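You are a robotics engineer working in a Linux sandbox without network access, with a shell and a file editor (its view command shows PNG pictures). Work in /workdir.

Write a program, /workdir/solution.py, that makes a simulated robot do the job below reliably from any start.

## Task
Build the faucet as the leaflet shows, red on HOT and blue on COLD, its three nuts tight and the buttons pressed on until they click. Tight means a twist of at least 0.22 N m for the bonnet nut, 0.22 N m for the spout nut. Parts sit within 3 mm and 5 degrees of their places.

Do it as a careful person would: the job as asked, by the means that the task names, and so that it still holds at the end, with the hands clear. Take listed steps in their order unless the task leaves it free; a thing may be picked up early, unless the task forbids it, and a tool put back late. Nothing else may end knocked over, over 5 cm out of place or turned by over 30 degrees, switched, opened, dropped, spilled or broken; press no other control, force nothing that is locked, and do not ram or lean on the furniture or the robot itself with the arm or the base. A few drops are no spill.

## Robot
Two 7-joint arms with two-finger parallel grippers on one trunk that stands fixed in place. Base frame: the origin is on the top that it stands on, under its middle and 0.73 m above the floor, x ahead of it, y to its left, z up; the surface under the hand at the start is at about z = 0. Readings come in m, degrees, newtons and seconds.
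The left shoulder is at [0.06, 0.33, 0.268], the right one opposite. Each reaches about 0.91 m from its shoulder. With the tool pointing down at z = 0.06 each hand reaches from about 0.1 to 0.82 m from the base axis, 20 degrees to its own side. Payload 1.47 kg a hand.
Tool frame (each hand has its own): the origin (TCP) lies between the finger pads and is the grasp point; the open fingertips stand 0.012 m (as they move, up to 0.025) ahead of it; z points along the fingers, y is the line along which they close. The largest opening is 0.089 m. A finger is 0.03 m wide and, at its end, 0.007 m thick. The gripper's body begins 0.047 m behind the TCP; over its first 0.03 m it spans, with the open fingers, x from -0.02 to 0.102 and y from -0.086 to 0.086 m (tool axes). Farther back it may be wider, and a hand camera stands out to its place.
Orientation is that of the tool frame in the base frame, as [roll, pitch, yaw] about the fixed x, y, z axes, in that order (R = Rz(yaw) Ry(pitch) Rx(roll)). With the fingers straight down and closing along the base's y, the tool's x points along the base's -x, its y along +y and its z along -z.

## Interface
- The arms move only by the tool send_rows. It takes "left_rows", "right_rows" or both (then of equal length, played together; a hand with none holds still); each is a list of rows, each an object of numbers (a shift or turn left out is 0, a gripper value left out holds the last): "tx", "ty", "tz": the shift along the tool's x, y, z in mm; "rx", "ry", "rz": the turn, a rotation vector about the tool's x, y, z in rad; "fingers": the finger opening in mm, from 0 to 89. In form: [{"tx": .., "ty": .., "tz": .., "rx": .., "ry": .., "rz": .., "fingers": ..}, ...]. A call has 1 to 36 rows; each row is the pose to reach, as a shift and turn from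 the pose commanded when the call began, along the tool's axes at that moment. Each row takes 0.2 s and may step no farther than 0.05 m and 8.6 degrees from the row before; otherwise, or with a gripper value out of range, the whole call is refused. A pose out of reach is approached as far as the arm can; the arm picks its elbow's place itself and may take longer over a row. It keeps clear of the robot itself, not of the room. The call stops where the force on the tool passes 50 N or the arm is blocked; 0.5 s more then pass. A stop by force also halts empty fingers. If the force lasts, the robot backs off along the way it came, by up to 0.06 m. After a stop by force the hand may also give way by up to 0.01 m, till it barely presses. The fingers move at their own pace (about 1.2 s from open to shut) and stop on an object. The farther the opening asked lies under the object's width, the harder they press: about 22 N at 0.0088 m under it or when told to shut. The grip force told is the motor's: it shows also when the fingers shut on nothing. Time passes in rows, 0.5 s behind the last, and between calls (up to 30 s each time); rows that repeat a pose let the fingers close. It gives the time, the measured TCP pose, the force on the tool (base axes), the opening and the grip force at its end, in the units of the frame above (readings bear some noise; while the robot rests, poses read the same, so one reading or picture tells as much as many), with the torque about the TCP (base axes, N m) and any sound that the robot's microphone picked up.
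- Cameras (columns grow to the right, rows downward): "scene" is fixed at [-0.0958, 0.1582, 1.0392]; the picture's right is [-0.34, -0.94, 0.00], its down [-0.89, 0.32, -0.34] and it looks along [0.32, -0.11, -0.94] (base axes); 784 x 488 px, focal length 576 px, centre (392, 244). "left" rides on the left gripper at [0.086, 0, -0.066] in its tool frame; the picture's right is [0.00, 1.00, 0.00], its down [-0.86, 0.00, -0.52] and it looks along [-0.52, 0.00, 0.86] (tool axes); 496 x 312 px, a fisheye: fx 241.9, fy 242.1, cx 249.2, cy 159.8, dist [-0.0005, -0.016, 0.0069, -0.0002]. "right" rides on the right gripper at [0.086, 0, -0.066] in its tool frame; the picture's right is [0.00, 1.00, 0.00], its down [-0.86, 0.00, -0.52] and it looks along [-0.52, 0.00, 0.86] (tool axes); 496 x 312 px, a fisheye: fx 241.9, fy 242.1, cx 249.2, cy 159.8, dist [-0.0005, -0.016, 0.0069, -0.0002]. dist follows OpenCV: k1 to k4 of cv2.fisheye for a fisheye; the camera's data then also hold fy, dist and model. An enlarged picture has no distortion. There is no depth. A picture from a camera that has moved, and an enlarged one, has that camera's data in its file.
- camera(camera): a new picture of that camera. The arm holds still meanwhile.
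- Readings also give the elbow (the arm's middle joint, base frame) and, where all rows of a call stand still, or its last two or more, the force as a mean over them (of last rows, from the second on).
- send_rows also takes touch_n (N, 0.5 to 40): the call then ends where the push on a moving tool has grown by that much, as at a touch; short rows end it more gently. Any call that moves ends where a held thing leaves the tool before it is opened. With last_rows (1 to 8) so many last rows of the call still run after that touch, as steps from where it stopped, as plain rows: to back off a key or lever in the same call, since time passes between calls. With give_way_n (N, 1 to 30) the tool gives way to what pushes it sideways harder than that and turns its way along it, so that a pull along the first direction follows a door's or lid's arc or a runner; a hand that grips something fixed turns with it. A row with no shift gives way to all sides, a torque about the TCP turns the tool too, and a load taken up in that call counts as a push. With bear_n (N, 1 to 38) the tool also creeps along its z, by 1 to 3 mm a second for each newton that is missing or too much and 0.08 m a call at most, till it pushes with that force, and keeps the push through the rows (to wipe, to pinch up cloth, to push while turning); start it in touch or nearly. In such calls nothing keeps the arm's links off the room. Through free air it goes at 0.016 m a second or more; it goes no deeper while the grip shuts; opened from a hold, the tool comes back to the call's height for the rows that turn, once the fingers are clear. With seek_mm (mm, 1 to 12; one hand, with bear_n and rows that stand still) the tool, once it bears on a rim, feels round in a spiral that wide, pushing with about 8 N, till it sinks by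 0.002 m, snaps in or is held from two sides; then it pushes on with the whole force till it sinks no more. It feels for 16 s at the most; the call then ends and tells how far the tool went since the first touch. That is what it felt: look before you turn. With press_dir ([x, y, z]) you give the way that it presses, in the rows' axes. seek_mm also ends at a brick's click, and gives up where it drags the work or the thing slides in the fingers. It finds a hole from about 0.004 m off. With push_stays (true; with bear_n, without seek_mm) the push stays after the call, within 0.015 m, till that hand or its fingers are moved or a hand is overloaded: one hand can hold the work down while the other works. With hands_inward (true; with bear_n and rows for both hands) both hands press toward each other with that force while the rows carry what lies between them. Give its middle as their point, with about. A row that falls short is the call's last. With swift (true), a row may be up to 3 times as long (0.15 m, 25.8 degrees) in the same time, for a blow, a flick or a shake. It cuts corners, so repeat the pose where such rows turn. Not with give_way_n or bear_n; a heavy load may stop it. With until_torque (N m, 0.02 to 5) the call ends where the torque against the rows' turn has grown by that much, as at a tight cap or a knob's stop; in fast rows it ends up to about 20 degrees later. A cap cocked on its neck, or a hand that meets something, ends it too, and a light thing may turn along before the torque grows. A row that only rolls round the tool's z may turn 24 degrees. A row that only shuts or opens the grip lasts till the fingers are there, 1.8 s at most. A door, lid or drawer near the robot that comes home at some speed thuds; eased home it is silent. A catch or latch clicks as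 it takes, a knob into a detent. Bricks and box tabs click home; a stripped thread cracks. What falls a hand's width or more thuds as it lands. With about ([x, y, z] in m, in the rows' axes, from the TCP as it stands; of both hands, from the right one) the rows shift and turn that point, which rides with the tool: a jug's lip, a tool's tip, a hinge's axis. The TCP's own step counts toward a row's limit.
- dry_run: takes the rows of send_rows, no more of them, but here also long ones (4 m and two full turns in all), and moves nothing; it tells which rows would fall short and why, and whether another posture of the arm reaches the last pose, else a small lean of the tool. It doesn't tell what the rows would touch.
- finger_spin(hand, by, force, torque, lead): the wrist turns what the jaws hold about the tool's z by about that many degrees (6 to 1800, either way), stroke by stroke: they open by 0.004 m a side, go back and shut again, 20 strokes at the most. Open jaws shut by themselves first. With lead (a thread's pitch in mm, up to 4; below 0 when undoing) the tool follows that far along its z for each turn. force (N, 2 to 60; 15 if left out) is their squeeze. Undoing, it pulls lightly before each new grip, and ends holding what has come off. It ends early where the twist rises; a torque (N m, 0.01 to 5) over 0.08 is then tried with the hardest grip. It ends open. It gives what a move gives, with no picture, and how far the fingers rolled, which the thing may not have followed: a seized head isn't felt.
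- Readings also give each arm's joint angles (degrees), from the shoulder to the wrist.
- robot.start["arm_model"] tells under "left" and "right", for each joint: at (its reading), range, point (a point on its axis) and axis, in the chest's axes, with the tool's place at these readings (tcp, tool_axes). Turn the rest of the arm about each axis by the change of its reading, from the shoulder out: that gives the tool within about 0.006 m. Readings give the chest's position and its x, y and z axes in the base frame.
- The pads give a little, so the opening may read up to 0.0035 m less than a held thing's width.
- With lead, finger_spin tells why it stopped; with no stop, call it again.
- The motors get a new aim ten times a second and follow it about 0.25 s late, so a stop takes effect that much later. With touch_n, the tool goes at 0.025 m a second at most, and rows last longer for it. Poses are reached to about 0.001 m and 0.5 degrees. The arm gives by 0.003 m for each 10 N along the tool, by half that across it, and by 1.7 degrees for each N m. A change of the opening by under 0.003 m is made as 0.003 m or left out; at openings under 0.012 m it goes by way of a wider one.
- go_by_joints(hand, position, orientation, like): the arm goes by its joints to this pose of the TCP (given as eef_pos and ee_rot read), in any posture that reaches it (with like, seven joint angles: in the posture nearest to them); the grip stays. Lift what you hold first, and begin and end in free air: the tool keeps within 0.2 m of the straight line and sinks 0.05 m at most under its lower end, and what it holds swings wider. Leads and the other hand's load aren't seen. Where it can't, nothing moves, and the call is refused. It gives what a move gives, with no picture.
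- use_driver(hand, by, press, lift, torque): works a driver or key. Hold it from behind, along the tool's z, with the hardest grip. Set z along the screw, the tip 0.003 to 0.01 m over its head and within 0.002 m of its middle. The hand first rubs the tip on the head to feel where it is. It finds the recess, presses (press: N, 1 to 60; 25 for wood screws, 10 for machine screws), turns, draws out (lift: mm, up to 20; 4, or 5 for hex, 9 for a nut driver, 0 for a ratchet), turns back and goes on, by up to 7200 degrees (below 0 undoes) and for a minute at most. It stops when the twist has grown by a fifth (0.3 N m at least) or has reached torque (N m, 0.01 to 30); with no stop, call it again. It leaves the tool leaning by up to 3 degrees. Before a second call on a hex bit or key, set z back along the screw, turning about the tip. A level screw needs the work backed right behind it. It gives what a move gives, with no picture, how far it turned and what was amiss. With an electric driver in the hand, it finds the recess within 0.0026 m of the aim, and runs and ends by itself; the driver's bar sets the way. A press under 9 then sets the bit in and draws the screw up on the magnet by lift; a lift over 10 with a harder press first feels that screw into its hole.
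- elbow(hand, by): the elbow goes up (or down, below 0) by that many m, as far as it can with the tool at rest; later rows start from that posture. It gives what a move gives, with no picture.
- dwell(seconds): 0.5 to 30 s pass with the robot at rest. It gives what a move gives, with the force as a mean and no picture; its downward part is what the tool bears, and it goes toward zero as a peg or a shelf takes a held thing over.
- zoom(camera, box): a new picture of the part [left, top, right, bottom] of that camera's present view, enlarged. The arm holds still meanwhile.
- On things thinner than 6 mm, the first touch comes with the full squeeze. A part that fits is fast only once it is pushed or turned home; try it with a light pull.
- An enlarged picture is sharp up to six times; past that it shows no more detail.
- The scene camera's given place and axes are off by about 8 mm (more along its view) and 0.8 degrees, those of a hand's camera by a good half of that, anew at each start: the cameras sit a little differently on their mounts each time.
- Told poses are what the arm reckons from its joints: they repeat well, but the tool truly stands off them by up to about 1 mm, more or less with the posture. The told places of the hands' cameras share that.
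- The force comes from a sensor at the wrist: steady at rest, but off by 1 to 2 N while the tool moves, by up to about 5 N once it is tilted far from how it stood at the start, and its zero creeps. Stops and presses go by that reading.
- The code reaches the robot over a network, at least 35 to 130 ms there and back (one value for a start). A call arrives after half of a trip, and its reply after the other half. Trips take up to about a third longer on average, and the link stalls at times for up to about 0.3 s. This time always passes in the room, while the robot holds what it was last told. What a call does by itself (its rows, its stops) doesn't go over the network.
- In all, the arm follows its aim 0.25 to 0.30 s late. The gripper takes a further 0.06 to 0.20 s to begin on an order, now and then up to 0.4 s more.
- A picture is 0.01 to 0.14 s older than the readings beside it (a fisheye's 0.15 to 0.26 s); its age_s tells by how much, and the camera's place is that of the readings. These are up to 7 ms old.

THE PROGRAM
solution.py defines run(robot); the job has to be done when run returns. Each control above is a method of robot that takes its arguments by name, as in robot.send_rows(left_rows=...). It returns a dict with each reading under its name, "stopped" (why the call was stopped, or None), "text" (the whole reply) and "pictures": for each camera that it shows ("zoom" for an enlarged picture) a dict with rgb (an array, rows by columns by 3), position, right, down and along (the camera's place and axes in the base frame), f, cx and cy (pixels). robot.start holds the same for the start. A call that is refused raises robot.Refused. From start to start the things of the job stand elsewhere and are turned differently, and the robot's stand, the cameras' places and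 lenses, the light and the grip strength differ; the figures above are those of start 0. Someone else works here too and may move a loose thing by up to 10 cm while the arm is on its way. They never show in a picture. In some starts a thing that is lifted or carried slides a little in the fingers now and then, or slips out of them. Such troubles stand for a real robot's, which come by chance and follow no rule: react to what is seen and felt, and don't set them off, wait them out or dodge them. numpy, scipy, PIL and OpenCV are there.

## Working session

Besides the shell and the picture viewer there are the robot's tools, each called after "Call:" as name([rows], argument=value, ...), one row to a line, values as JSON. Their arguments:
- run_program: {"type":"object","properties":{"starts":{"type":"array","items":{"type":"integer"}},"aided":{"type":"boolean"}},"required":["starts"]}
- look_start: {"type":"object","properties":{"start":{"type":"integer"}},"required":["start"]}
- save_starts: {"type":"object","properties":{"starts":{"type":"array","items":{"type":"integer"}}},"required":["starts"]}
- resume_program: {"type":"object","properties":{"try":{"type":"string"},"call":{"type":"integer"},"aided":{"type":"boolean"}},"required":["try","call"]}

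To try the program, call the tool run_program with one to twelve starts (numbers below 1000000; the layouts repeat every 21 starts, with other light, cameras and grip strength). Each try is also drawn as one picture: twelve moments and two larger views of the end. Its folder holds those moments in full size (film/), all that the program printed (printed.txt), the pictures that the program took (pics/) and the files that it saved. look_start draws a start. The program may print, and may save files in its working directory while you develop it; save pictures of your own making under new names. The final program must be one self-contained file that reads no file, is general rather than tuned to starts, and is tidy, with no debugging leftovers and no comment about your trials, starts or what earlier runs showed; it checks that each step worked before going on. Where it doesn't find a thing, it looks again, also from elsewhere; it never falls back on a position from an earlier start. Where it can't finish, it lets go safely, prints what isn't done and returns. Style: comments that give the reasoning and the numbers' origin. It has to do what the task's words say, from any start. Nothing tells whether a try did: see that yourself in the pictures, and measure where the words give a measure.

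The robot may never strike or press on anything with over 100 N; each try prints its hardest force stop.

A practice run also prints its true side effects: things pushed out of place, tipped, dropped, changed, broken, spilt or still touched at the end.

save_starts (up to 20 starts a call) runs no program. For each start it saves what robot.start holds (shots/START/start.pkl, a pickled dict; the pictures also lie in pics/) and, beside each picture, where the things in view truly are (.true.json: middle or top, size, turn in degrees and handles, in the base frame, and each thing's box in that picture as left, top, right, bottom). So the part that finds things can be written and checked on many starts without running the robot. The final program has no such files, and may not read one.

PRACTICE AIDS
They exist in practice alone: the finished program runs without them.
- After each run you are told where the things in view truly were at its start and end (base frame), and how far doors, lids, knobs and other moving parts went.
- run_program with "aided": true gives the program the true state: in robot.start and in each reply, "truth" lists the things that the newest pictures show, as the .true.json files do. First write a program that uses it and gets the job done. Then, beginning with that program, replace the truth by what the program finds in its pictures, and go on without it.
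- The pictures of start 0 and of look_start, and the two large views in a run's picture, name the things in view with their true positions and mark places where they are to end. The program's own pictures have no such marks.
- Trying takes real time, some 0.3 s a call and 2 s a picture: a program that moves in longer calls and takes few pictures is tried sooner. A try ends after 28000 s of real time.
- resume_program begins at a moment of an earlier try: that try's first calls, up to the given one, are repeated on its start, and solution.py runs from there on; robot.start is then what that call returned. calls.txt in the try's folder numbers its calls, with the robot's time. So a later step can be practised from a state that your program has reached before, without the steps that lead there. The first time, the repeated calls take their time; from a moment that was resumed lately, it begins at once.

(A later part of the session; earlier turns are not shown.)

View /workdir/v/a.png

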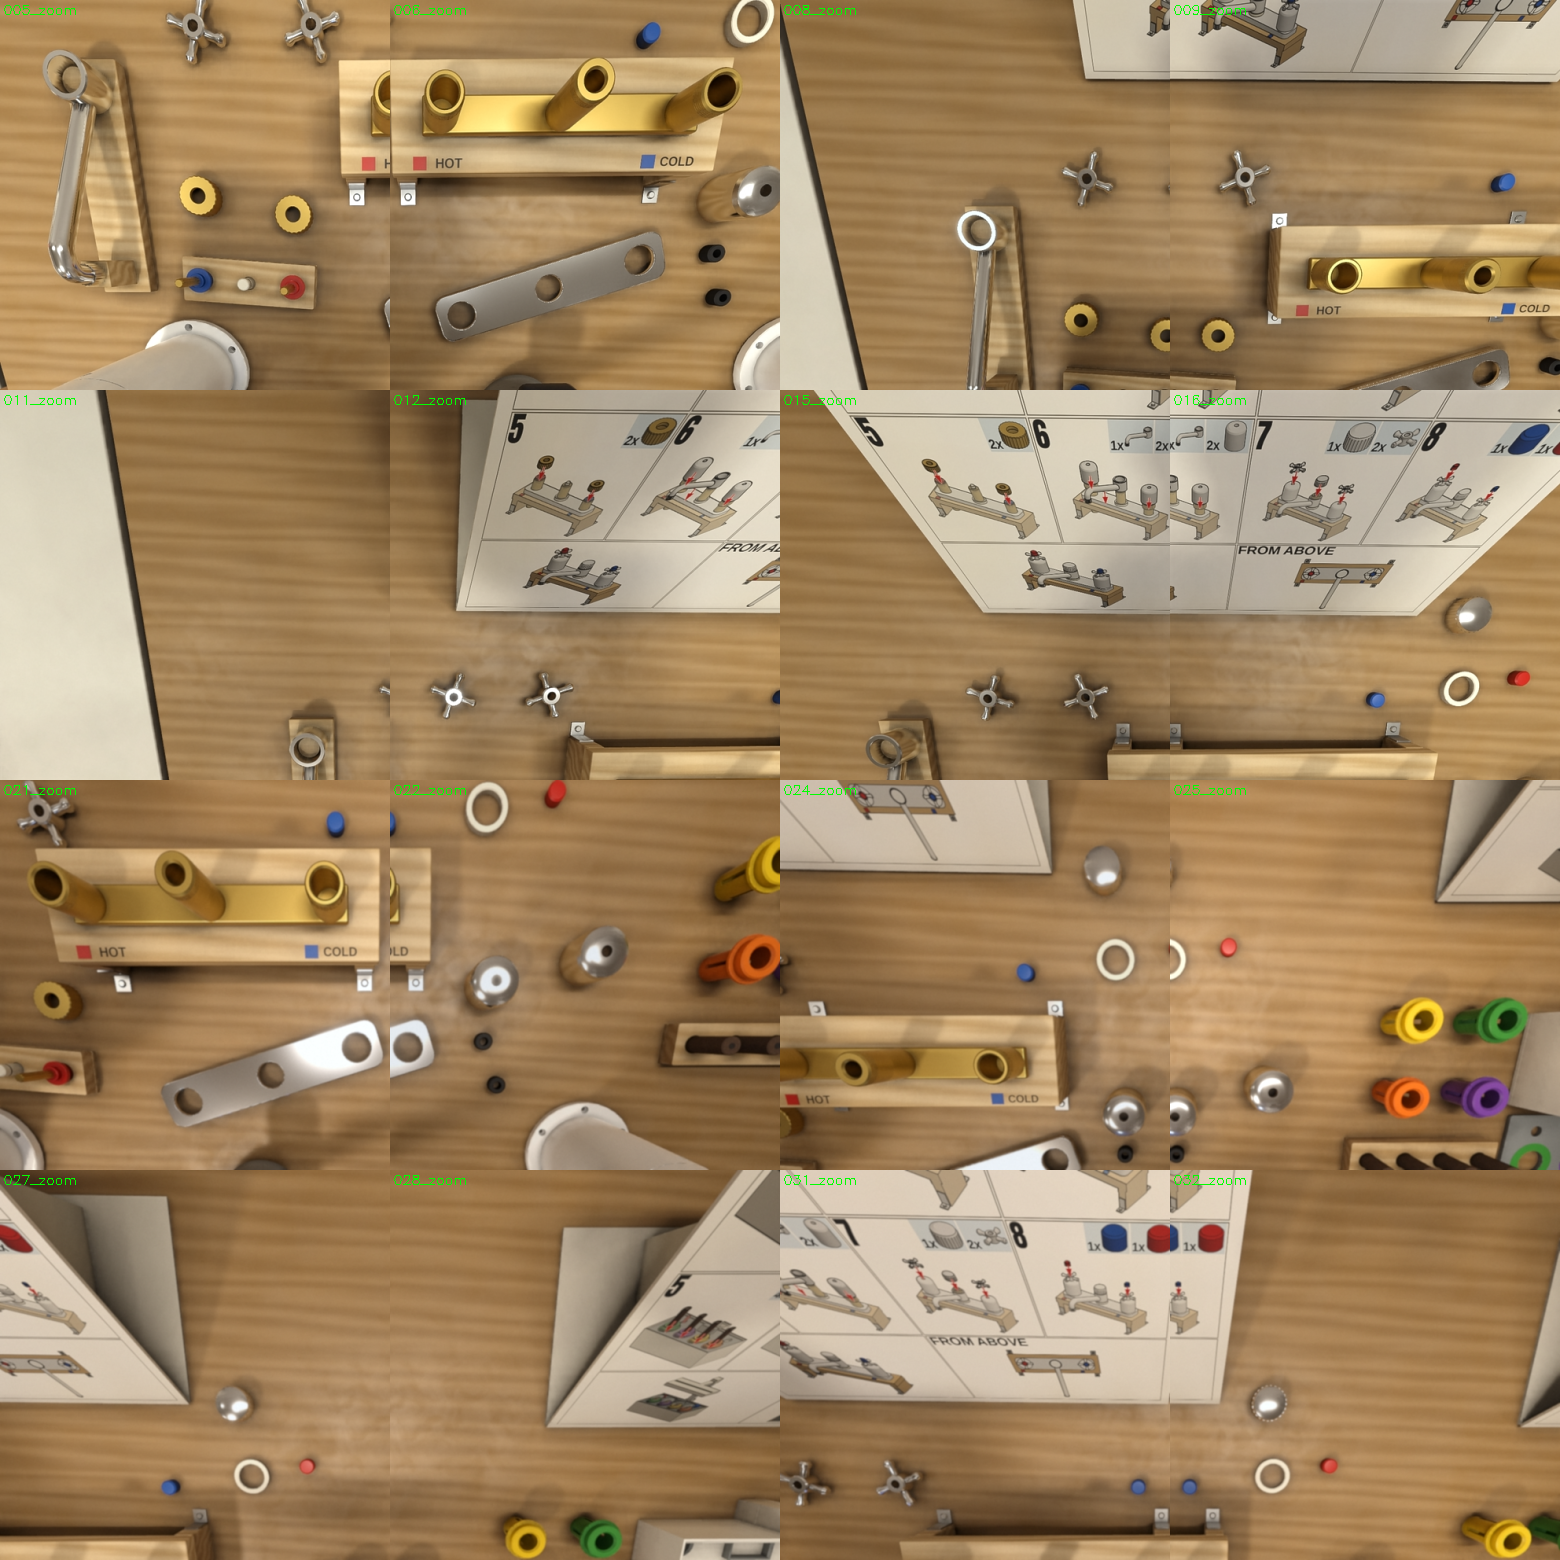

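```bash
cd /workdir && ls -la src tools runs | head -100 && wc -l src/*
```

```text
runs:
total 108
drwxr-xr-x 27 agent agent 4096 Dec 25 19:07 .
drwxr-xr-x  9 agent agent 4096 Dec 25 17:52 ..
drwxr-xr-x  3 agent agent 4096 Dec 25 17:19 002_start1
drwxr-xr-x  4 agent agent 4096 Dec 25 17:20 003_start0
drwxr-xr-x  4 agent agent 4096 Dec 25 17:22 004_start0
drwxr-xr-x  4 agent agent 4096 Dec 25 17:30 005_start0
drwxr-xr-x  4 agent agent 4096 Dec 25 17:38 006_start0
drwxr-xr-x  4 agent agent 4096 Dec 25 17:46 007_start13
drwxr-xr-x  4 agent agent 4096 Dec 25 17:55 008_start0
drwxr-xr-x  4 agent agent 4096 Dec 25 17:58 009_start0
drwxr-xr-x  4 agent agent 4096 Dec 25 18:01 010_start0
drwxr-xr-x  4 agent agent 4096 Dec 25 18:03 011_start0
drwxr-xr-x  4 agent agent 4096 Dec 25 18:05 012_start0
drwxr-xr-x  4 agent agent 4096 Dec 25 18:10 013_start0
drwxr-xr-x  4 agent agent 4096 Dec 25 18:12 014_start0
drwxr-xr-x  4 agent agent 4096 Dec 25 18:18 015_start0
drwxr-xr-x  4 agent agent 4096 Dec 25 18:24 016_start0
drwxr-xr-x  4 agent agent 4096 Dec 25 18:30 017_start0
drwxr-xr-x  4 agent agent 4096 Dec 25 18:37 018_start0
drwxr-xr-x  4 agent agent 4096 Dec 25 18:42 019_start0
drwxr-xr-x  4 agent agent 4096 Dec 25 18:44 020_start0
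drwxr-xr-x  4 agent agent 4096 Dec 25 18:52 021_start0
drwxr-xr-x  4 agent agent 4096 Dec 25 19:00 022_start0
drwxr-xr-x  4 agent agent 4096 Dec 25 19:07 023_start0
drwxr-xr-x  4 agent agent 4096 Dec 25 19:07 023_start1
drwxr-xr-x  4 agent agent 4096 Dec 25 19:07 023_start2
drwxr-xr-x  4 agent agent 4096 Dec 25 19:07 023_start4

src:
total 76
drwxr-xr-x 2 agent agent  4096 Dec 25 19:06 .
drwxr-xr-x 9 agent agent  4096 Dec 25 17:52 ..
-rw-r--r-- 1 agent agent  1437 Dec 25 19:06 00_head.py
-rw-r--r-- 1 agent agent  9983 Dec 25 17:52 10_vision.py
-rw-r--r-- 1 agent agent  2824 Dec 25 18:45 20_kit.py
-rw-r--r-- 1 agent agent  3705 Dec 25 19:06 30_room.py
-rw-r--r-- 1 agent agent  9622 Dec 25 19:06 40_arm.py
-rw-r--r-- 1 agent agent 13027 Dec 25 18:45 50_job.py
-rw-r--r-- 1 agent agent  3123 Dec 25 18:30 dev.py
-rw-r--r-- 1 agent agent  1787 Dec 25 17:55 dev_run.py
-rw-r--r-- 1 agent agent  1116 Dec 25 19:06 dev_survey.py
-rw-r--r-- 1 agent agent  1322 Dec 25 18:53 dev_x.py

tools:
total 72
drwxr-xr-x 2 agent agent 4096 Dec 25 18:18 .
drwxr-xr-x 9 agent agent 4096 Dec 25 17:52 ..
-rw-r--r-- 1 agent agent 2123 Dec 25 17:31 an1.py
-rw-r--r-- 1 agent agent 1698 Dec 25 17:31 an2.py
-rw-r--r-- 1 agent agent 2806 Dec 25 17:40 an3.py
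-rw-r--r-- 1 agent agent 1771 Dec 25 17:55 an4.py
-rw-r--r-- 1 agent agent  679 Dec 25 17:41 an5.py
-rw-r--r-- 1 agent agent  878 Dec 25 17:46 an6.py
-rwxr-xr-x 1 agent agent  287 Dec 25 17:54 build.sh
-rw-r--r-- 1 agent agent 1951 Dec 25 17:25 devlib.py
-rw-r--r-- 1 agent agent 2956 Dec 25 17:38 geo.py
-rwxr-xr-x 1 agent agent  172 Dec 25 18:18 last.sh
-rw-r--r-- 1 agent agent  714 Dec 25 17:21 mont.py
-rw-r--r-- 1 agent agent 1454 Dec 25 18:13 off.py
-rw-r--r-- 1 agent agent  942 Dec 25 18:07 ortho_scene.py
-rw-r--r-- 1 agent agent  990 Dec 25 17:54 t1.py
-rw-r--r-- 1 agent agent  894 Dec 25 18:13 t2.py
-rw-r--r-- 1 agent agent  250 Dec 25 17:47 truth.py
   61 src/00_head.py
  200 src/10_vision.py
   53 src/20_kit.py
   84 src/30_room.py
  185 src/40_arm.py
  229 src/50_job.py
   54 src/dev.py
   31 src/dev_run.py
   23 src/dev_survey.py
   23 src/dev_x.py
  943 total
```

```bash
cd /workdir && cat src/00_head.py src/10_vision.py src/20_kit.py
```

```text
"""Builds the two-handle faucet in the order of its leaflet.

Lengths are in mm and angles in degrees, unless a name or comment says otherwise.
"""
from collections import namedtuple

import cv2
import numpy as np
from scipy import ndimage
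from scipy.optimize import least_squares
from scipy.spatial.transform import Rotation

UP = np.array([0.0, 0.0, 1.0])


class Trouble(Exception):
    """A step did not work out; the text says what was seen or felt."""


def unit(v):
    return v / np.linalg.norm(v, axis=-1, keepdims=True)


def wrap(angle, period=360.0):
    return (angle + period / 2) % period - period / 2


def heading(angle):
    a = np.radians(angle)
    return np.stack([np.cos(a), np.sin(a), 0 * a], -1)


def bearing(v):
    return np.degrees(np.arctan2(v[..., 1], v[..., 0]))


def flat(v):
    """Horizontal length of a vector."""
    return np.hypot(v[..., 0], v[..., 1])


def at_height(point, z):
    return np.array([point[0], point[1], z], float)


def turn(rotvec):
    return cv2.Rodrigues(np.array(rotvec, float))[0]


def yawed(angle):
    return turn(np.radians(angle) * UP)


def angle_between(a, b):
    return np.degrees(np.arccos(np.clip(a @ b, -1, 1)))


def frame_around(axis):
    """Columns: two directions across the axis, then the axis."""
    first = unit(np.cross([0.0, 1.0, 0.0] if abs(axis[1]) < 0.9 else [1.0, 0.0, 0.0], axis))
    return np.column_stack([first, np.cross(axis, first), axis])


# ---------------------------------------------------------------- pictures and outline fits

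class View:
    """An enlarged (distortion-free) picture, with its camera corrected by the mount's error."""

    def __init__(self, picture, mount):
        u, _, vt = np.linalg.svd([picture["right"], picture["down"], picture["along"]])
        self.told = u @ vt, 1000 * np.array(picture["position"])
        self.rgb = picture["rgb"]
        self.f = picture["f"]
        self.centre = np.array([picture["cx"], picture["cy"]]) - 0.5  # as an array index
        self.remount(mount)

    def remount(self, mount):
        self.axes, self.eye = mounted(self.told, mount)

    def project(self, points):
        q = (points - self.eye) @ self.axes.T
        return q[..., :2] / np.maximum(q[..., 2:], 1.0) * self.f + self.centre

    def ray(self, pixel):
        return unit(np.append((pixel - self.centre) / self.f, 1.0) @ self.axes)

    def on_plane(self, pixel, z):
        ray = self.ray(np.asarray(pixel))
        return self.eye + ray * (z - self.eye[2]) / ray[2]

    def px_per_mm(self, point):
        return self.f / ((point - self.eye) @ self.axes[2])

    def inside(self, pixels, border=2):
        size = np.array(self.rgb.shape[1::-1])
        return np.all((pixels >= border) & (pixels < size - 1 - border), axis=-1)

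    def trace(self, points, tangents):
        """Pixels of outline points, and the outline's normal at each."""
        pixels = self.project(points)
        along = unit(self.project(points + 0.1 * tangents) - pixels + 1e-12)
        return pixels, np.stack([along[..., 1], -along[..., 0]], -1)

    def colours(self, points):
        return sample(self.rgb, self.project(points)).astype(float)


def mounted(told, mount):
    """Camera axes and place; mount is a shift and a rotation vector in the camera's axes."""
    axes, eye = told
    return turn(mount[3:]).T @ axes, eye + mount[:3] @ axes


def sample(image, pixels):
    grid = np.float32(pixels).reshape(-1, pixels.shape[-2] if pixels.ndim > 1 else 1, 2)
    values = cv2.remap(image, grid, None, cv2.INTER_LINEAR, borderMode=cv2.BORDER_REPLICATE)
    return values.reshape(pixels.shape[:-1] + image.shape[2:])


def gradients(rgb, blur):
    """Gradients of log colour, so that an edge counts alike in shade and in glare."""
    image = cv2.GaussianBlur(np.log(np.float32(rgb) + 20), (0, 0), blur)
    return cv2.Sobel(image, -1, 1, 0) / 8, cv2.Sobel(image, -1, 0, 1) / 8


def edge_field(gx, gy, floor):
    """Cosine and sine of twice the edge direction, fading out below the floor's contrast.

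    Summed along an outline this gives near 1 for true edges and near 0 for clutter, whichever
    side is brighter. That matters for chrome, whose look changes with every viewpoint."""
    xx, yy, xy = (gx * gx).sum(-1), (gy * gy).sum(-1), (gx * gy).sum(-1)
    return np.stack([xx - yy, 2 * xy], -1) / (xx + yy + floor ** 2)[..., None]


def doubled(normals):
    x, y = normals[..., 0], normals[..., 1]
    return np.stack([x * x - y * y, 2 * x * y], -1)


class Shape:
    """A turned part: its half section as (radius, height over the foot), and the corners of
    that section that show as sharp rims."""

    GRID = 10  # cells per mm of the section's raster

    def __init__(self, section, rims):
        self.section = np.array(section, float)
        self.rims = self.section[list(rims)]
        self.radius, self.height = self.section.max(0)
        self.bottom = self.section[:, 1].min()
        cells = np.int32((self.section - [0, self.bottom]) * self.GRID)
        self.solid = np.zeros(cells.max(0)[::-1] + 1, np.uint8)
        cv2.fillPoly(self.solid, [cells], 1)
        # The section runs over the top outward, so a falling upright stretch is an outer wall.
        self.walls = [(a[0], b[1], a[1]) for a, b in zip(self.section, self.section[1:])
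                      if a[0] == b[0] and a[1] - b[1] > 4]

    def outline(self, foot, axis, eye):
        """Points and tangents of the rims and wall silhouettes that show from the eye."""
        frame = frame_around(axis)
        eye = (eye - foot) @ frame
        points, tangents = [], []
        for radius, z in self.rims:
            angles = np.linspace(0, 360, int(np.clip(5 * radius, 32, 80)), endpoint=False)
            points.append(radius * heading(angles) + z * UP)
            tangents.append(heading(angles + 90))
        for radius, low, high in self.walls:
            if flat(eye) > 2 * radius:
                heights = np.linspace(low + 1, high - 1, int(min(high - low, 20)))[:, None]
                for side in (-1, 1):
                    angle = bearing(eye) + side * np.degrees(np.arccos(radius / flat(eye)))
                    points.append((radius + 0.01) * heading(angle) + heights * UP)
                    tangents.append(0 * heights + UP)
        points, tangents = np.vstack(points), np.vstack(tangents)
        steps = np.r_[np.arange(0.5, 4, 0.3), np.arange(4, 70, 1.0)]
        sight = points[:, None] + steps[:, None] * unit(eye - points)[:, None]
        cells = [(sight[..., 2] - self.bottom) * self.GRID, flat(sight) * self.GRID + 1.5]
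        seen = ~ndimage.map_coordinates(self.solid, cells, order=0).any(1)
        return foot + points[seen] @ frame.T, tangents[seen] @ frame.T


Fit = namedtuple("Fit", "foot axis score")


def best_shift(view, points, tangents, reach):
    """The shift in pixels, up to reach mm, that lays an outline best on the picture's edges."""
    scale = min(1.0, 2.5 / view.px_per_mm(points.mean(0)))  # 0.4 mm cells forgive perspective
    small = cv2.resize(view.rgb, None, fx=scale, fy=scale, interpolation=cv2.INTER_AREA)
    field = edge_field(*gradients(small, 0.8), 0.03)
    pixels, normals = view.trace(points, tangents)
    cells = np.round((pixels + 0.5) * scale - 0.5).astype(int)
    span = int(reach * view.px_per_mm(points.mean(0)) * scale) + 1
    field = np.pad(field, ((2 * span, 2 * span), (2 * span, 2 * span), (0, 0)))
    total = np.zeros((2 * span + 1, 2 * span + 1), np.float32)
    for (x, y), wanted in zip(cells + span, np.float32(doubled(normals))):
        patch = field[max(y, 0):y + 2 * span + 1, max(x, 0):x + 2 * span + 1]
        if patch.shape[:2] == total.shape:
            total += patch @ wanted
    row, column = np.unravel_index(total.argmax(), total.shape)
    return (np.array([column, row]) - span) / scale, total.max() / len(points)


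def nearest_edges(gx, gy, pixels, normals, window):
    """Offsets along the normals to the strongest nearby edges, and whether there are any."""
    offsets = np.arange(-window, window + 0.1, 0.5)
    line = pixels[:, None] + offsets[:, None] * normals[:, None]
    nx, ny = normals[:, None, :1], normals[:, None, 1:]
    strength = np.linalg.norm(sample(gx, line) * nx + sample(gy, line) * ny, axis=-1)
    peak = np.zeros(strength.shape, bool)
    peak[:, 1:-1] = (strength[:, 1:-1] > strength[:, :-2]) & (strength[:, 1:-1] >= strength[:, 2:])
    merit = peak * np.minimum(strength, 0.05) * np.exp(-(offsets / window) ** 2)
    best = np.clip(merit.argmax(1), 1, len(offsets) - 2)
    before, top, after = (strength[np.arange(len(best)), best + k] for k in (-1, 0, 1))
    vertex = 0.25 * (before - after) / np.minimum(before - 2 * top + after, -1e-9)
    return offsets[best] + np.clip(vertex, -0.25, 0.25), merit.max(1) > 0.008


def fit_outline(view, shape, foot, axis=UP, reach=8.0, sigma=(20, 20, 0.3), tilts=(), hidden=None):
    """Fits a shape to a picture, starting within reach of the given foot.

    sigma is how far the foot may be off in x, y and z; tilts are the directions about which the
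    part may be tipped; hidden tells which points something else covers."""
    def visible(foot, axis):
        points, tangents = shape.outline(foot, axis, view.eye)
        keep = ~hidden(points) if hidden else np.ones(len(points), bool)
        return points[keep], tangents[keep]

    expected, sigma = np.array(foot, float), np.array(sigma, float)
    foot = expected
    for span in (reach, min(reach, 2.0)):
        points, tangents = visible(foot, axis)
        middle = points.mean(0)
        ray = view.ray(view.project(middle) + best_shift(view, points, tangents, span)[0])
        # Of all places along that ray, take the one that the sigmas favour.
        weighted = ray / sigma ** 2
        foot = foot + view.eye + ray * ((middle - view.eye) @ weighted) / (ray @ weighted) - middle
    gx, gy = gradients(view.rgb, 1.1)
    scale = view.px_per_mm(foot)
    for window in (0.7, 0.55, 0.4, 0.3, 0.25):
        points, tangents = visible(foot, axis)
        pixels, normals = view.trace(points, tangents)
        window = max(2.0, round(window * scale))
        offsets, found = nearest_edges(gx, gy, pixels, normals, window)
        found &= view.inside(pixels)
        middle = points.mean(0)
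        motions = list(np.eye(3)) + [np.cross(t, points - middle) / 57.3 for t in tilts]
        jacobian = np.column_stack([((view.project(points + 0.1 * m) - pixels) * normals).sum(1) * 10
                                    for m in motions])
        # Edge errors hang together along a rim, so each point counts as good to only 1.5 px.
        prior = np.r_[1.5 / sigma, [1.5 / 20] * len(tilts)]
        pull = np.r_[expected - foot, np.zeros(len(tilts))]
        step = np.zeros(len(prior))
        for _ in range(4):
            weight = found / (1 + ((offsets - jacobian @ step) / (0.35 * window)) ** 2)
            step = np.linalg.solve(jacobian.T * weight @ jacobian + np.diag(prior ** 2),
                                   jacobian.T @ (weight * offsets) + prior ** 2 * pull)
        tip = turn(np.radians(step[3:] @ np.reshape(tilts, (-1, 3))))
        foot, axis = middle + tip @ (foot - middle) + step[:3], tip @ axis
    pixels, normals = view.trace(*visible(foot, axis))
    agreement = (sample(edge_field(gx, gy, 0.015), pixels) * doubled(normals)).sum(1)
    return Fit(foot, axis, float(np.mean(agreement * view.inside(pixels))))


# ---------------------------------------------------------------- the kit

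# All sections were measured by fitting circles to enlarged pictures from several sides. The posts'
# heights count from their tops.
SIDE_POST = Shape([(10.25, -20), (10.25, -1.45), (11.55, 0), (13.75, 0), (15, -1.4), (15, -20)],
                  (1, 2, 3, 4))
CENTRE_POST = Shape([(6.72, -20), (6.72, -1.65), (8.2, 0), (12.5, 0), (14.05, -1.8), (14.05, -20)],
                    (1, 2, 3, 4))
POST_SPACING = 102.0
POST_TOP = {"hot": 109.2, "centre": 125.0, "cold": 109.2}

PLATE_HOLE = Shape([(14.6, 10), (14.6, 13.2), (15.4, 14), (26, 14), (26, 10)], (1, 2))
PLATE_END_HOLE = Shape([(15.5, 10), (15.5, 13.2), (16.3, 14), (26, 14), (26, 10)], (1, 2))
DIVERTER = Shape([(0, 34), (5.2, 34), (6.2, 32.9), (6.2, 0), (0, 0)], (1, 2))
SEAL = Shape([(4.4, 0), (4.4, 13.4), (4.8, 14), (8.7, 14), (9.5, 12.8), (9.5, 0)], (2, 3, 4, 5))
RING = Shape([(14.35, 0), (14.35, 7.2), (15.1, 8), (19.3, 8), (20, 7.2), (20, 0)], range(6))
CARTRIDGE = Shape([(0, 64), (3.3, 64), (4, 62.5), (4, 31), (6.6, 31), (7.5, 30), (7.5, 25.5),
                   (12.3, 25.5), (13, 24.7), (13, 20), (9.7, 20), (9.7, 0), (0, 0)], (1, 4, 5, 7, 8, 9))
BONNET_NUT = Shape([(15, 0), (15, 13), (8.1, 13), (8.1, 17), (18.4, 17), (19, 16), (19, 0)], (2, 3, 5, 6))
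SHROUD = Shape([(5.2, 48), (5.2, 50), (14, 48.6), (22.3, 45.8), (24, 43), (24, 0), (22, 0)], (1, 3, 5))
SPOUT_HUB = Shape([(14.5, 0), (14.5, 30.2), (15.2, 31), (18.6, 31), (19.4, 29.8), (19.4, 0)], (1, 2, 3, 4, 5))
SPOUT_NUT = Shape([(0, 22), (10, 21.5), (16.9, 20.3), (18.3, 18.4), (18.3, 0), (0, 0)], (2, 3, 4))
HANDLE_HUB = Shape([(4.6, 0), (4.6, 15.4), (4.9, 16), (9.3, 16), (10.5, 14.4), (10.5, 0)], (2, 3, 4))
BUTTON = Shape([(0, 12), (7, 12), (8.5, 9.8), (8.5, 0), (0, 0)], (1, 2, 3))

# shape; width between the jaws; height of the fingertips over the foot; radius it takes up
Kind = namedtuple("Kind", "shape width grip extent")
KINDS = {
    "plate": Kind(PLATE_HOLE, 54, 2.5, 27),
    "diverter": Kind(DIVERTER, 12.4, 22, 6.5),
    "seal": Kind(SEAL, 19, 7, 9.5),
    "ring": Kind(RING, 40, 1.5, 20),
    "cartridge": Kind(CARTRIDGE, 8, 38, 13),
    "bonnet nut": Kind(BONNET_NUT, 38.5, 3, 19.5),
    "shroud": Kind(SHROUD, 48, 20, 24),
    "spout": Kind(SPOUT_HUB, 18, 29, 19.5),
    "spout nut": Kind(SPOUT_NUT, 37.5, 8, 19),
    "handle": Kind(HANDLE_HUB, 42, 2.5, 28),
    "button": Kind(BUTTON, 17, 3, 8.5),
}


class Part:
    def __init__(self, kind, side=None):
        self.kind, self.side = kind, side
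        self.name = kind if side is None else side + " " + kind
        self.shape, self.width, self.grip, self.extent = KINDS[kind]
        self.foot = None  # middle of its underside, or None while its place is unknown
        self.axis = UP
        self.yaw = 0.0
        self.fitted = False
```

```bash
cd /workdir && cat src/30_room.py src/40_arm.py
```

```text
# ---------------------------------------------------------------- the hand and the room around it

DOWNWARD = np.diag([1.0, -1.0, -1.0])


class Pose(namedtuple("Pose", "tcp yaw lean roll", defaults=(0.0, 0.0))):
    """A tool pose, counted from straight down: yaw is the bearing of the camera's side, lean
    raises that side and roll tips the line of the jaws."""

    @classmethod
    def of(cls, tcp, axes):
        _, _, z, w = Rotation.from_matrix(DOWNWARD @ axes).as_quat()
        yaw = wrap(-2 * np.degrees(np.arctan2(z, w)))
        roll, lean, _ = Rotation.from_matrix(DOWNWARD @ yawed(-yaw) @ axes).as_rotvec(degrees=True)
        return cls(tcp, yaw, lean, roll)

    @property
    def axes(self):
        return yawed(self.yaw) @ DOWNWARD @ turn(np.radians([self.roll, self.lean, 0]))

    def moved(self, shift):
        return self._replace(tcp=self.tcp + shift)

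    def at_height(self, z):
        return self._replace(tcp=at_height(self.tcp, z))


CAMERA_PLACE = np.array([86.0, 0.0, -66.0])
CAMERA_AXES = np.array([[0, 1, 0], [-0.8567, 0, -0.5158], [-0.5158, 0, 0.8567]])


def fingertip(gap):
    """How far the tips stand ahead of the TCP: they swing on 55 mm links, from 12 mm when open."""
    return np.sqrt(55.0 ** 2 - (gap / 2 - 8.9) ** 2) - 30.0


def box_points(xs, ys, zs, spacing=12.0):
    """Points on the twelve edges of a box."""
    ticks = [np.linspace(a, b, int(abs(b - a) / spacing) + 2) for a, b in (xs, ys, zs)]
    grid = np.stack(np.meshgrid(*ticks), -1).reshape(-1, 3)
    ends = sum(np.isclose(grid[:, k], t[0]) * 1 + np.isclose(grid[:, k], t[-1]) for k, t in enumerate(ticks))
    return grid[ends >= 2]


def hand_points(gap):
    """The gripper's outline in tool axes, as measured in side views of it."""
    tip, half = fingertip(gap), gap / 2
    link = min(half + 52, 87)
    finger = np.vstack([box_points((-15, 15), (half, half + 7), (tip - 10, tip), 8),
                        box_points((-15, 15), (half, half + 13), (tip - 40, tip - 11)),
                        box_points((-14, 14), (half + 19, half + 19), (tip - 42, tip - 42)),
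                        box_points((-8, 8), ((half + link) / 2 + 12, link), (tip - 85, tip - 62))])
    wrist = [radius * heading(np.arange(0, 360, 20.0)) - depth * UP
             for radius, depth in ((42, 150), (52, 170), (48, 220), (48, 290))]
    return np.vstack([finger, finger * [1, -1, 1], *wrist,
                      box_points((-27, 27), (-50, 50), (-100, -45), 18),
                      box_points((-57, -35), (-20, 20), (-125, -80), 18),
                      box_points((72, 107), (-18, 18), (-105, -60), 18)])


def prism(centre, top, radius=0.0, yaw=0.0, length=0.0, width=0.0):
    """Something that stands on the table: a box in plan, rounded off by the radius."""
    return [centre[0], centre[1], top, radius, *heading(yaw)[:2], length / 2, width / 2]


def plan_distances(points, prisms):
    x, y, _, radius, cos, sin, along, across = np.transpose(prisms)
    dx, dy = points[..., :1] - x, points[..., 1:2] - y
    u, v = abs(dx * cos + dy * sin) - along, abs(dy * cos - dx * sin) - across
    return np.hypot(np.maximum(u, 0), np.maximum(v, 0)) + np.minimum(np.maximum(u, v), 0) - radius


def clearance(points, prisms):
    """The least distance of the points from the prisms; below zero they are inside one."""
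    above = points[..., 2:] - np.transpose(prisms)[2]
    return np.maximum(plan_distances(points, prisms), above).min()


def rise_needed(points, prisms, margin):
    """How far the points must go up to pass over the prisms."""
    over = plan_distances(points, prisms) < margin
    return np.where(over, np.transpose(prisms)[2] + margin - points[..., 2:], -np.inf).max()


# ---------------------------------------------------------------- one arm

# The trunk between the arms: a foot with a bracket at 120 mm, and a mast that leans back from it.
TRUNK = [prism((0, 0), 60, 50), prism((0, 0), 130, 8, 0, 110, 50), prism((-10, 0), 900, 28)]
COLUMN_RADIUS = 54.0  # an arm's base column, and the narrow side of its shoulder


class Arm:
    def __init__(self, robot, name):
        self.robot, self.name = robot, name
        self.side = 1 if name == "left" else -1
        self.shoulder = np.array([60.0, 330.0 * self.side, 268.0])
        self.other_shoulder = self.shoulder * [1, -1, 1]
        self.columns = TRUNK + [prism(s, top, radius) for s in (self.shoulder, self.other_shoulder)
                                for top, radius in ((900, COLUMN_RADIUS), (12, 64))]
        lens = robot.start["pictures"][name]
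        self.lens = lens["f"], np.array([lens["cx"], lens["cy"]]), np.array(lens["rgb"].shape[1::-1])
        self.mount = np.zeros(6)
        self.bias = np.zeros(3)
        self.load = np.zeros((0, 3))  # points of what it carries, in tool axes
        self.parked = False
        self.read(robot.start)
        self.aim = self.tcp, self.axes
        self.opening = self.gap
        self.pose = Pose.of(self.tcp, self.axes)

    def read(self, reply):
        self.reply = reply
        self.tcp = 1000 * np.array(reply[self.name + "_eef_pos"]) + self.bias
        self.axes = Rotation.from_euler("xyz", reply[self.name + "_ee_rot"], degrees=True).as_matrix()
        self.gap = 1000 * reply[self.name + "_finger_gap"]
        self.force = np.array(reply[self.name + "_contact_force"])
        self.joints = np.array(reply[self.name + "_joint angles"])

    def wrist_turn(self, pose):
        """About the last joint's angle: zero with the camera facing away from the shoulder."""
        return wrap(pose.yaw - bearing(pose.tcp - 247 * pose.axes[:, 2] - self.shoulder))

    def strain(self, pose):
        """Below zero where the arm is at ease in the pose, and above zero out of its reach.

        From the arm's model: the wrist joint lies 247 mm behind the TCP and 76 mm aside, and the
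        elbow folds it to between 140 and 648 mm from the shoulder."""
        along = pose.axes[:, 2]
        flange = pose.tcp - 247 * along - self.shoulder
        out = heading(bearing(flange))
        span = np.linalg.norm(flange - 76 * unit(out - along * (out @ along)))
        return max(145 - span, span - 635, 190 - flat(flange), abs(self.wrist_turn(pose)) - 162,
                   230 - flat(flange + self.shoulder - self.other_shoulder))

    # ---- moves

    def rows(self, poses):
        tcp, axes = self.aim
        rows = []
        for pose in poses:
            step = np.r_[(pose.tcp - tcp) @ axes, Rotation.from_matrix(axes.T @ pose.axes).as_rotvec()]
            rows.append(dict(zip(("tx", "ty", "tz", "rx", "ry", "rz"), map(float, step))))
        return rows

    def send(self, poses, fingers=None, **options):
        """Plays poses as rows; gives the reason if the robot stopped short."""
        for first in range(0, len(poses), 36):
            chunk = poses[first:first + 36]
            rows = self.rows(chunk)
            if fingers is not None:
                self.opening = float(np.clip(fingers, 0, 89))
                for row in rows:
                    row["fingers"] = self.opening
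            self.read(self.robot.send_rows(**{self.name + "_rows": rows}, **options))
            self.parked = False
            goal = chunk[-1]
            if self.reply["stopped"] or options.keys() - {"touch_n"} or np.linalg.norm(goal.tcp - self.tcp) > 4:
                self.resume()
                return self.reply["stopped"]
            # Rows count from the commanded pose, which the readings scatter around by 0.3 mm; a
            # quarter of each difference keeps the record of it from drifting.
            error = Rotation.from_matrix(goal.axes.T @ self.axes).as_rotvec()
            self.aim = goal.tcp + (self.tcp - goal.tcp) / 4, goal.axes @ turn(error / 4)
            self.pose = goal
        return None

    def resume(self):
        """After a move whose end the robot chose, goes on from where the tool is."""
        self.aim = self.tcp, self.axes
        self.pose = Pose.of(self.tcp, self.axes)

    def between(self, start, end, step=40.0, around=False):
        """Poses from start to end; around swings about the shoulder instead of going straight."""
        a, b = start.tcp - self.shoulder, end.tcp - self.shoulder
        swing = wrap(bearing(b) - bearing(a))
        spin = wrap(end.yaw - start.yaw)
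        if around:  # turn the way that keeps the last joint inside its range
            spin += 360 * round((swing + self.wrist_turn(end) - self.wrist_turn(start) - spin) / 360)
        length = np.linalg.norm(b - a)
        if around:
            length = np.hypot(length, np.radians(swing) * max(flat(a), flat(b)) / 2)
        angles = np.array([spin, end.lean - start.lean, end.roll - start.roll])
        count = int(np.ceil(max(length / step, (abs(spin) + np.hypot(*angles[1:])) / 8, 1)))
        poses = []
        for t in np.arange(1, count + 1) / count:
            tcp = a + t * (b - a)
            if around:
                radius = flat(a) + t * (flat(b) - flat(a))
                tcp = radius * heading(bearing(a) + t * swing) + tcp[2] * UP
            poses.append(Pose(self.shoulder + tcp, *(start[1:] + t * angles)))
        return poses

    def line(self, end, step=25.0, rest=0, **options):
        return self.send(self.between(self.pose, end, step) + [end] * rest, **options)

    def fingers(self, opening):
        self.send([self.pose] * 2, fingers=opening)

    def body(self, pose, gap=None):
        points = np.vstack([hand_points(self.gap if gap is None else gap), self.load])
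        return pose.tcp + points @ pose.axes.T

    def gate(self, pose):
        """The nearest pose from which the hand may turn freely, with a clear way to it."""
        for distance in range(0, 241, 30):
            options = []
            for angle in range(-120, 121, 20):
                gate = pose.moved(distance * heading(angle))
                room = plan_distances(gate.tcp, self.columns).min()
                if room > 135 and self.strain(Pose(gate.tcp, bearing(gate.tcp - self.shoulder), 0)) < 0:
                    leg = self.between(pose, gate, 20)
                    if max(map(self.strain, leg)) <= max(self.strain(pose), 0):
                        options.append((min(clearance(self.body(p), self.columns) for p in leg), angle))
            if options and max(options)[0] >= min(clearance(self.body(pose), self.columns), 12) - 1:
                return pose.moved(distance * heading(max(options)[1]))
        return pose

    def route(self, goal, obstacles, margin=20.0, floor=0.0):
        """Up, across just high enough to clear everything by the margin, and down to the goal."""
        start = self.pose
        height = max(min(start.tcp[2], goal.tcp[2]), floor)
        for _ in range(3):
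            first, last = start.at_height(max(height, start.tcp[2])), goal.at_height(max(height, goal.tcp[2]))
            if np.linalg.norm(last.tcp - first.tcp) < 30 and abs(wrap(last.yaw - first.yaw)) < 10:
                stops = [first, first, last, last]
            else:
                stops = [first, self.gate(first), self.gate(last), last]
            legs = list(zip(stops, stops[1:], (False, True, False)))
            level = [p.at_height(0) for a, b, around in legs for p in self.between(a, b, 20, around)]
            needed = max(rise_needed(self.body(p), obstacles, margin) for p in level)
            if needed <= height:
                break
            height = needed + 1
        legs = [(start, first, False)] + legs + [(last, goal, False)]
        return [p for a, b, around in legs if a.yaw != b.yaw or np.linalg.norm(a.tcp - b.tcp) > 0.5 or b is goal
                for p in self.between(a, b, 40, around)]

    def can_follow(self, poses):
        keep = np.unique(np.linspace(0, len(poses) - 1, min(len(poses), 36)).round().astype(int))
        reply = self.robot.dry_run(**{self.name + "_rows": self.rows([poses[k] for k in keep])})
        return "every row is in reach" in reply["text"]

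    # ---- pictures

    def camera(self):
        return mounted((CAMERA_AXES @ self.axes.T, self.tcp + self.axes @ CAMERA_PLACE), self.mount)

    def zoom(self, point, radius):
        """An enlarged picture of the ball of that radius around a point."""
        focal, centre, size = self.lens
        axes, eye = self.camera()
        q = axes @ (point - eye)
        # The fisheye is equidistant to within a pixel or two.
        middle = centre + focal * np.arctan2(flat(q), q[2]) * q[:2] / max(flat(q), 1e-6)
        half = max(focal * np.arctan(radius / np.linalg.norm(q)), 36)  # smaller boxes gain nothing
        middle = np.clip(middle, 20, size - 20)
        return self.picture(np.r_[np.maximum(middle - half, 0), np.minimum(middle + half, size)])

    def picture(self, box):
        reply = self.robot.zoom(camera=self.name, box=[int(v) for v in box])
        view = View(reply["pictures"]["zoom"], self.mount)
        # The told TCP and the told camera differ by a millimetre or so that changes with the
        # posture. The jaws keep their place in the picture, so the camera is the reference.
        change = view.told[1] - self.axes @ CAMERA_PLACE - self.tcp
        self.bias, self.tcp = self.bias + change, self.tcp + change
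        self.aim, self.pose = (self.aim[0] + change, self.aim[1]), self.pose.moved(change)
        return view
```

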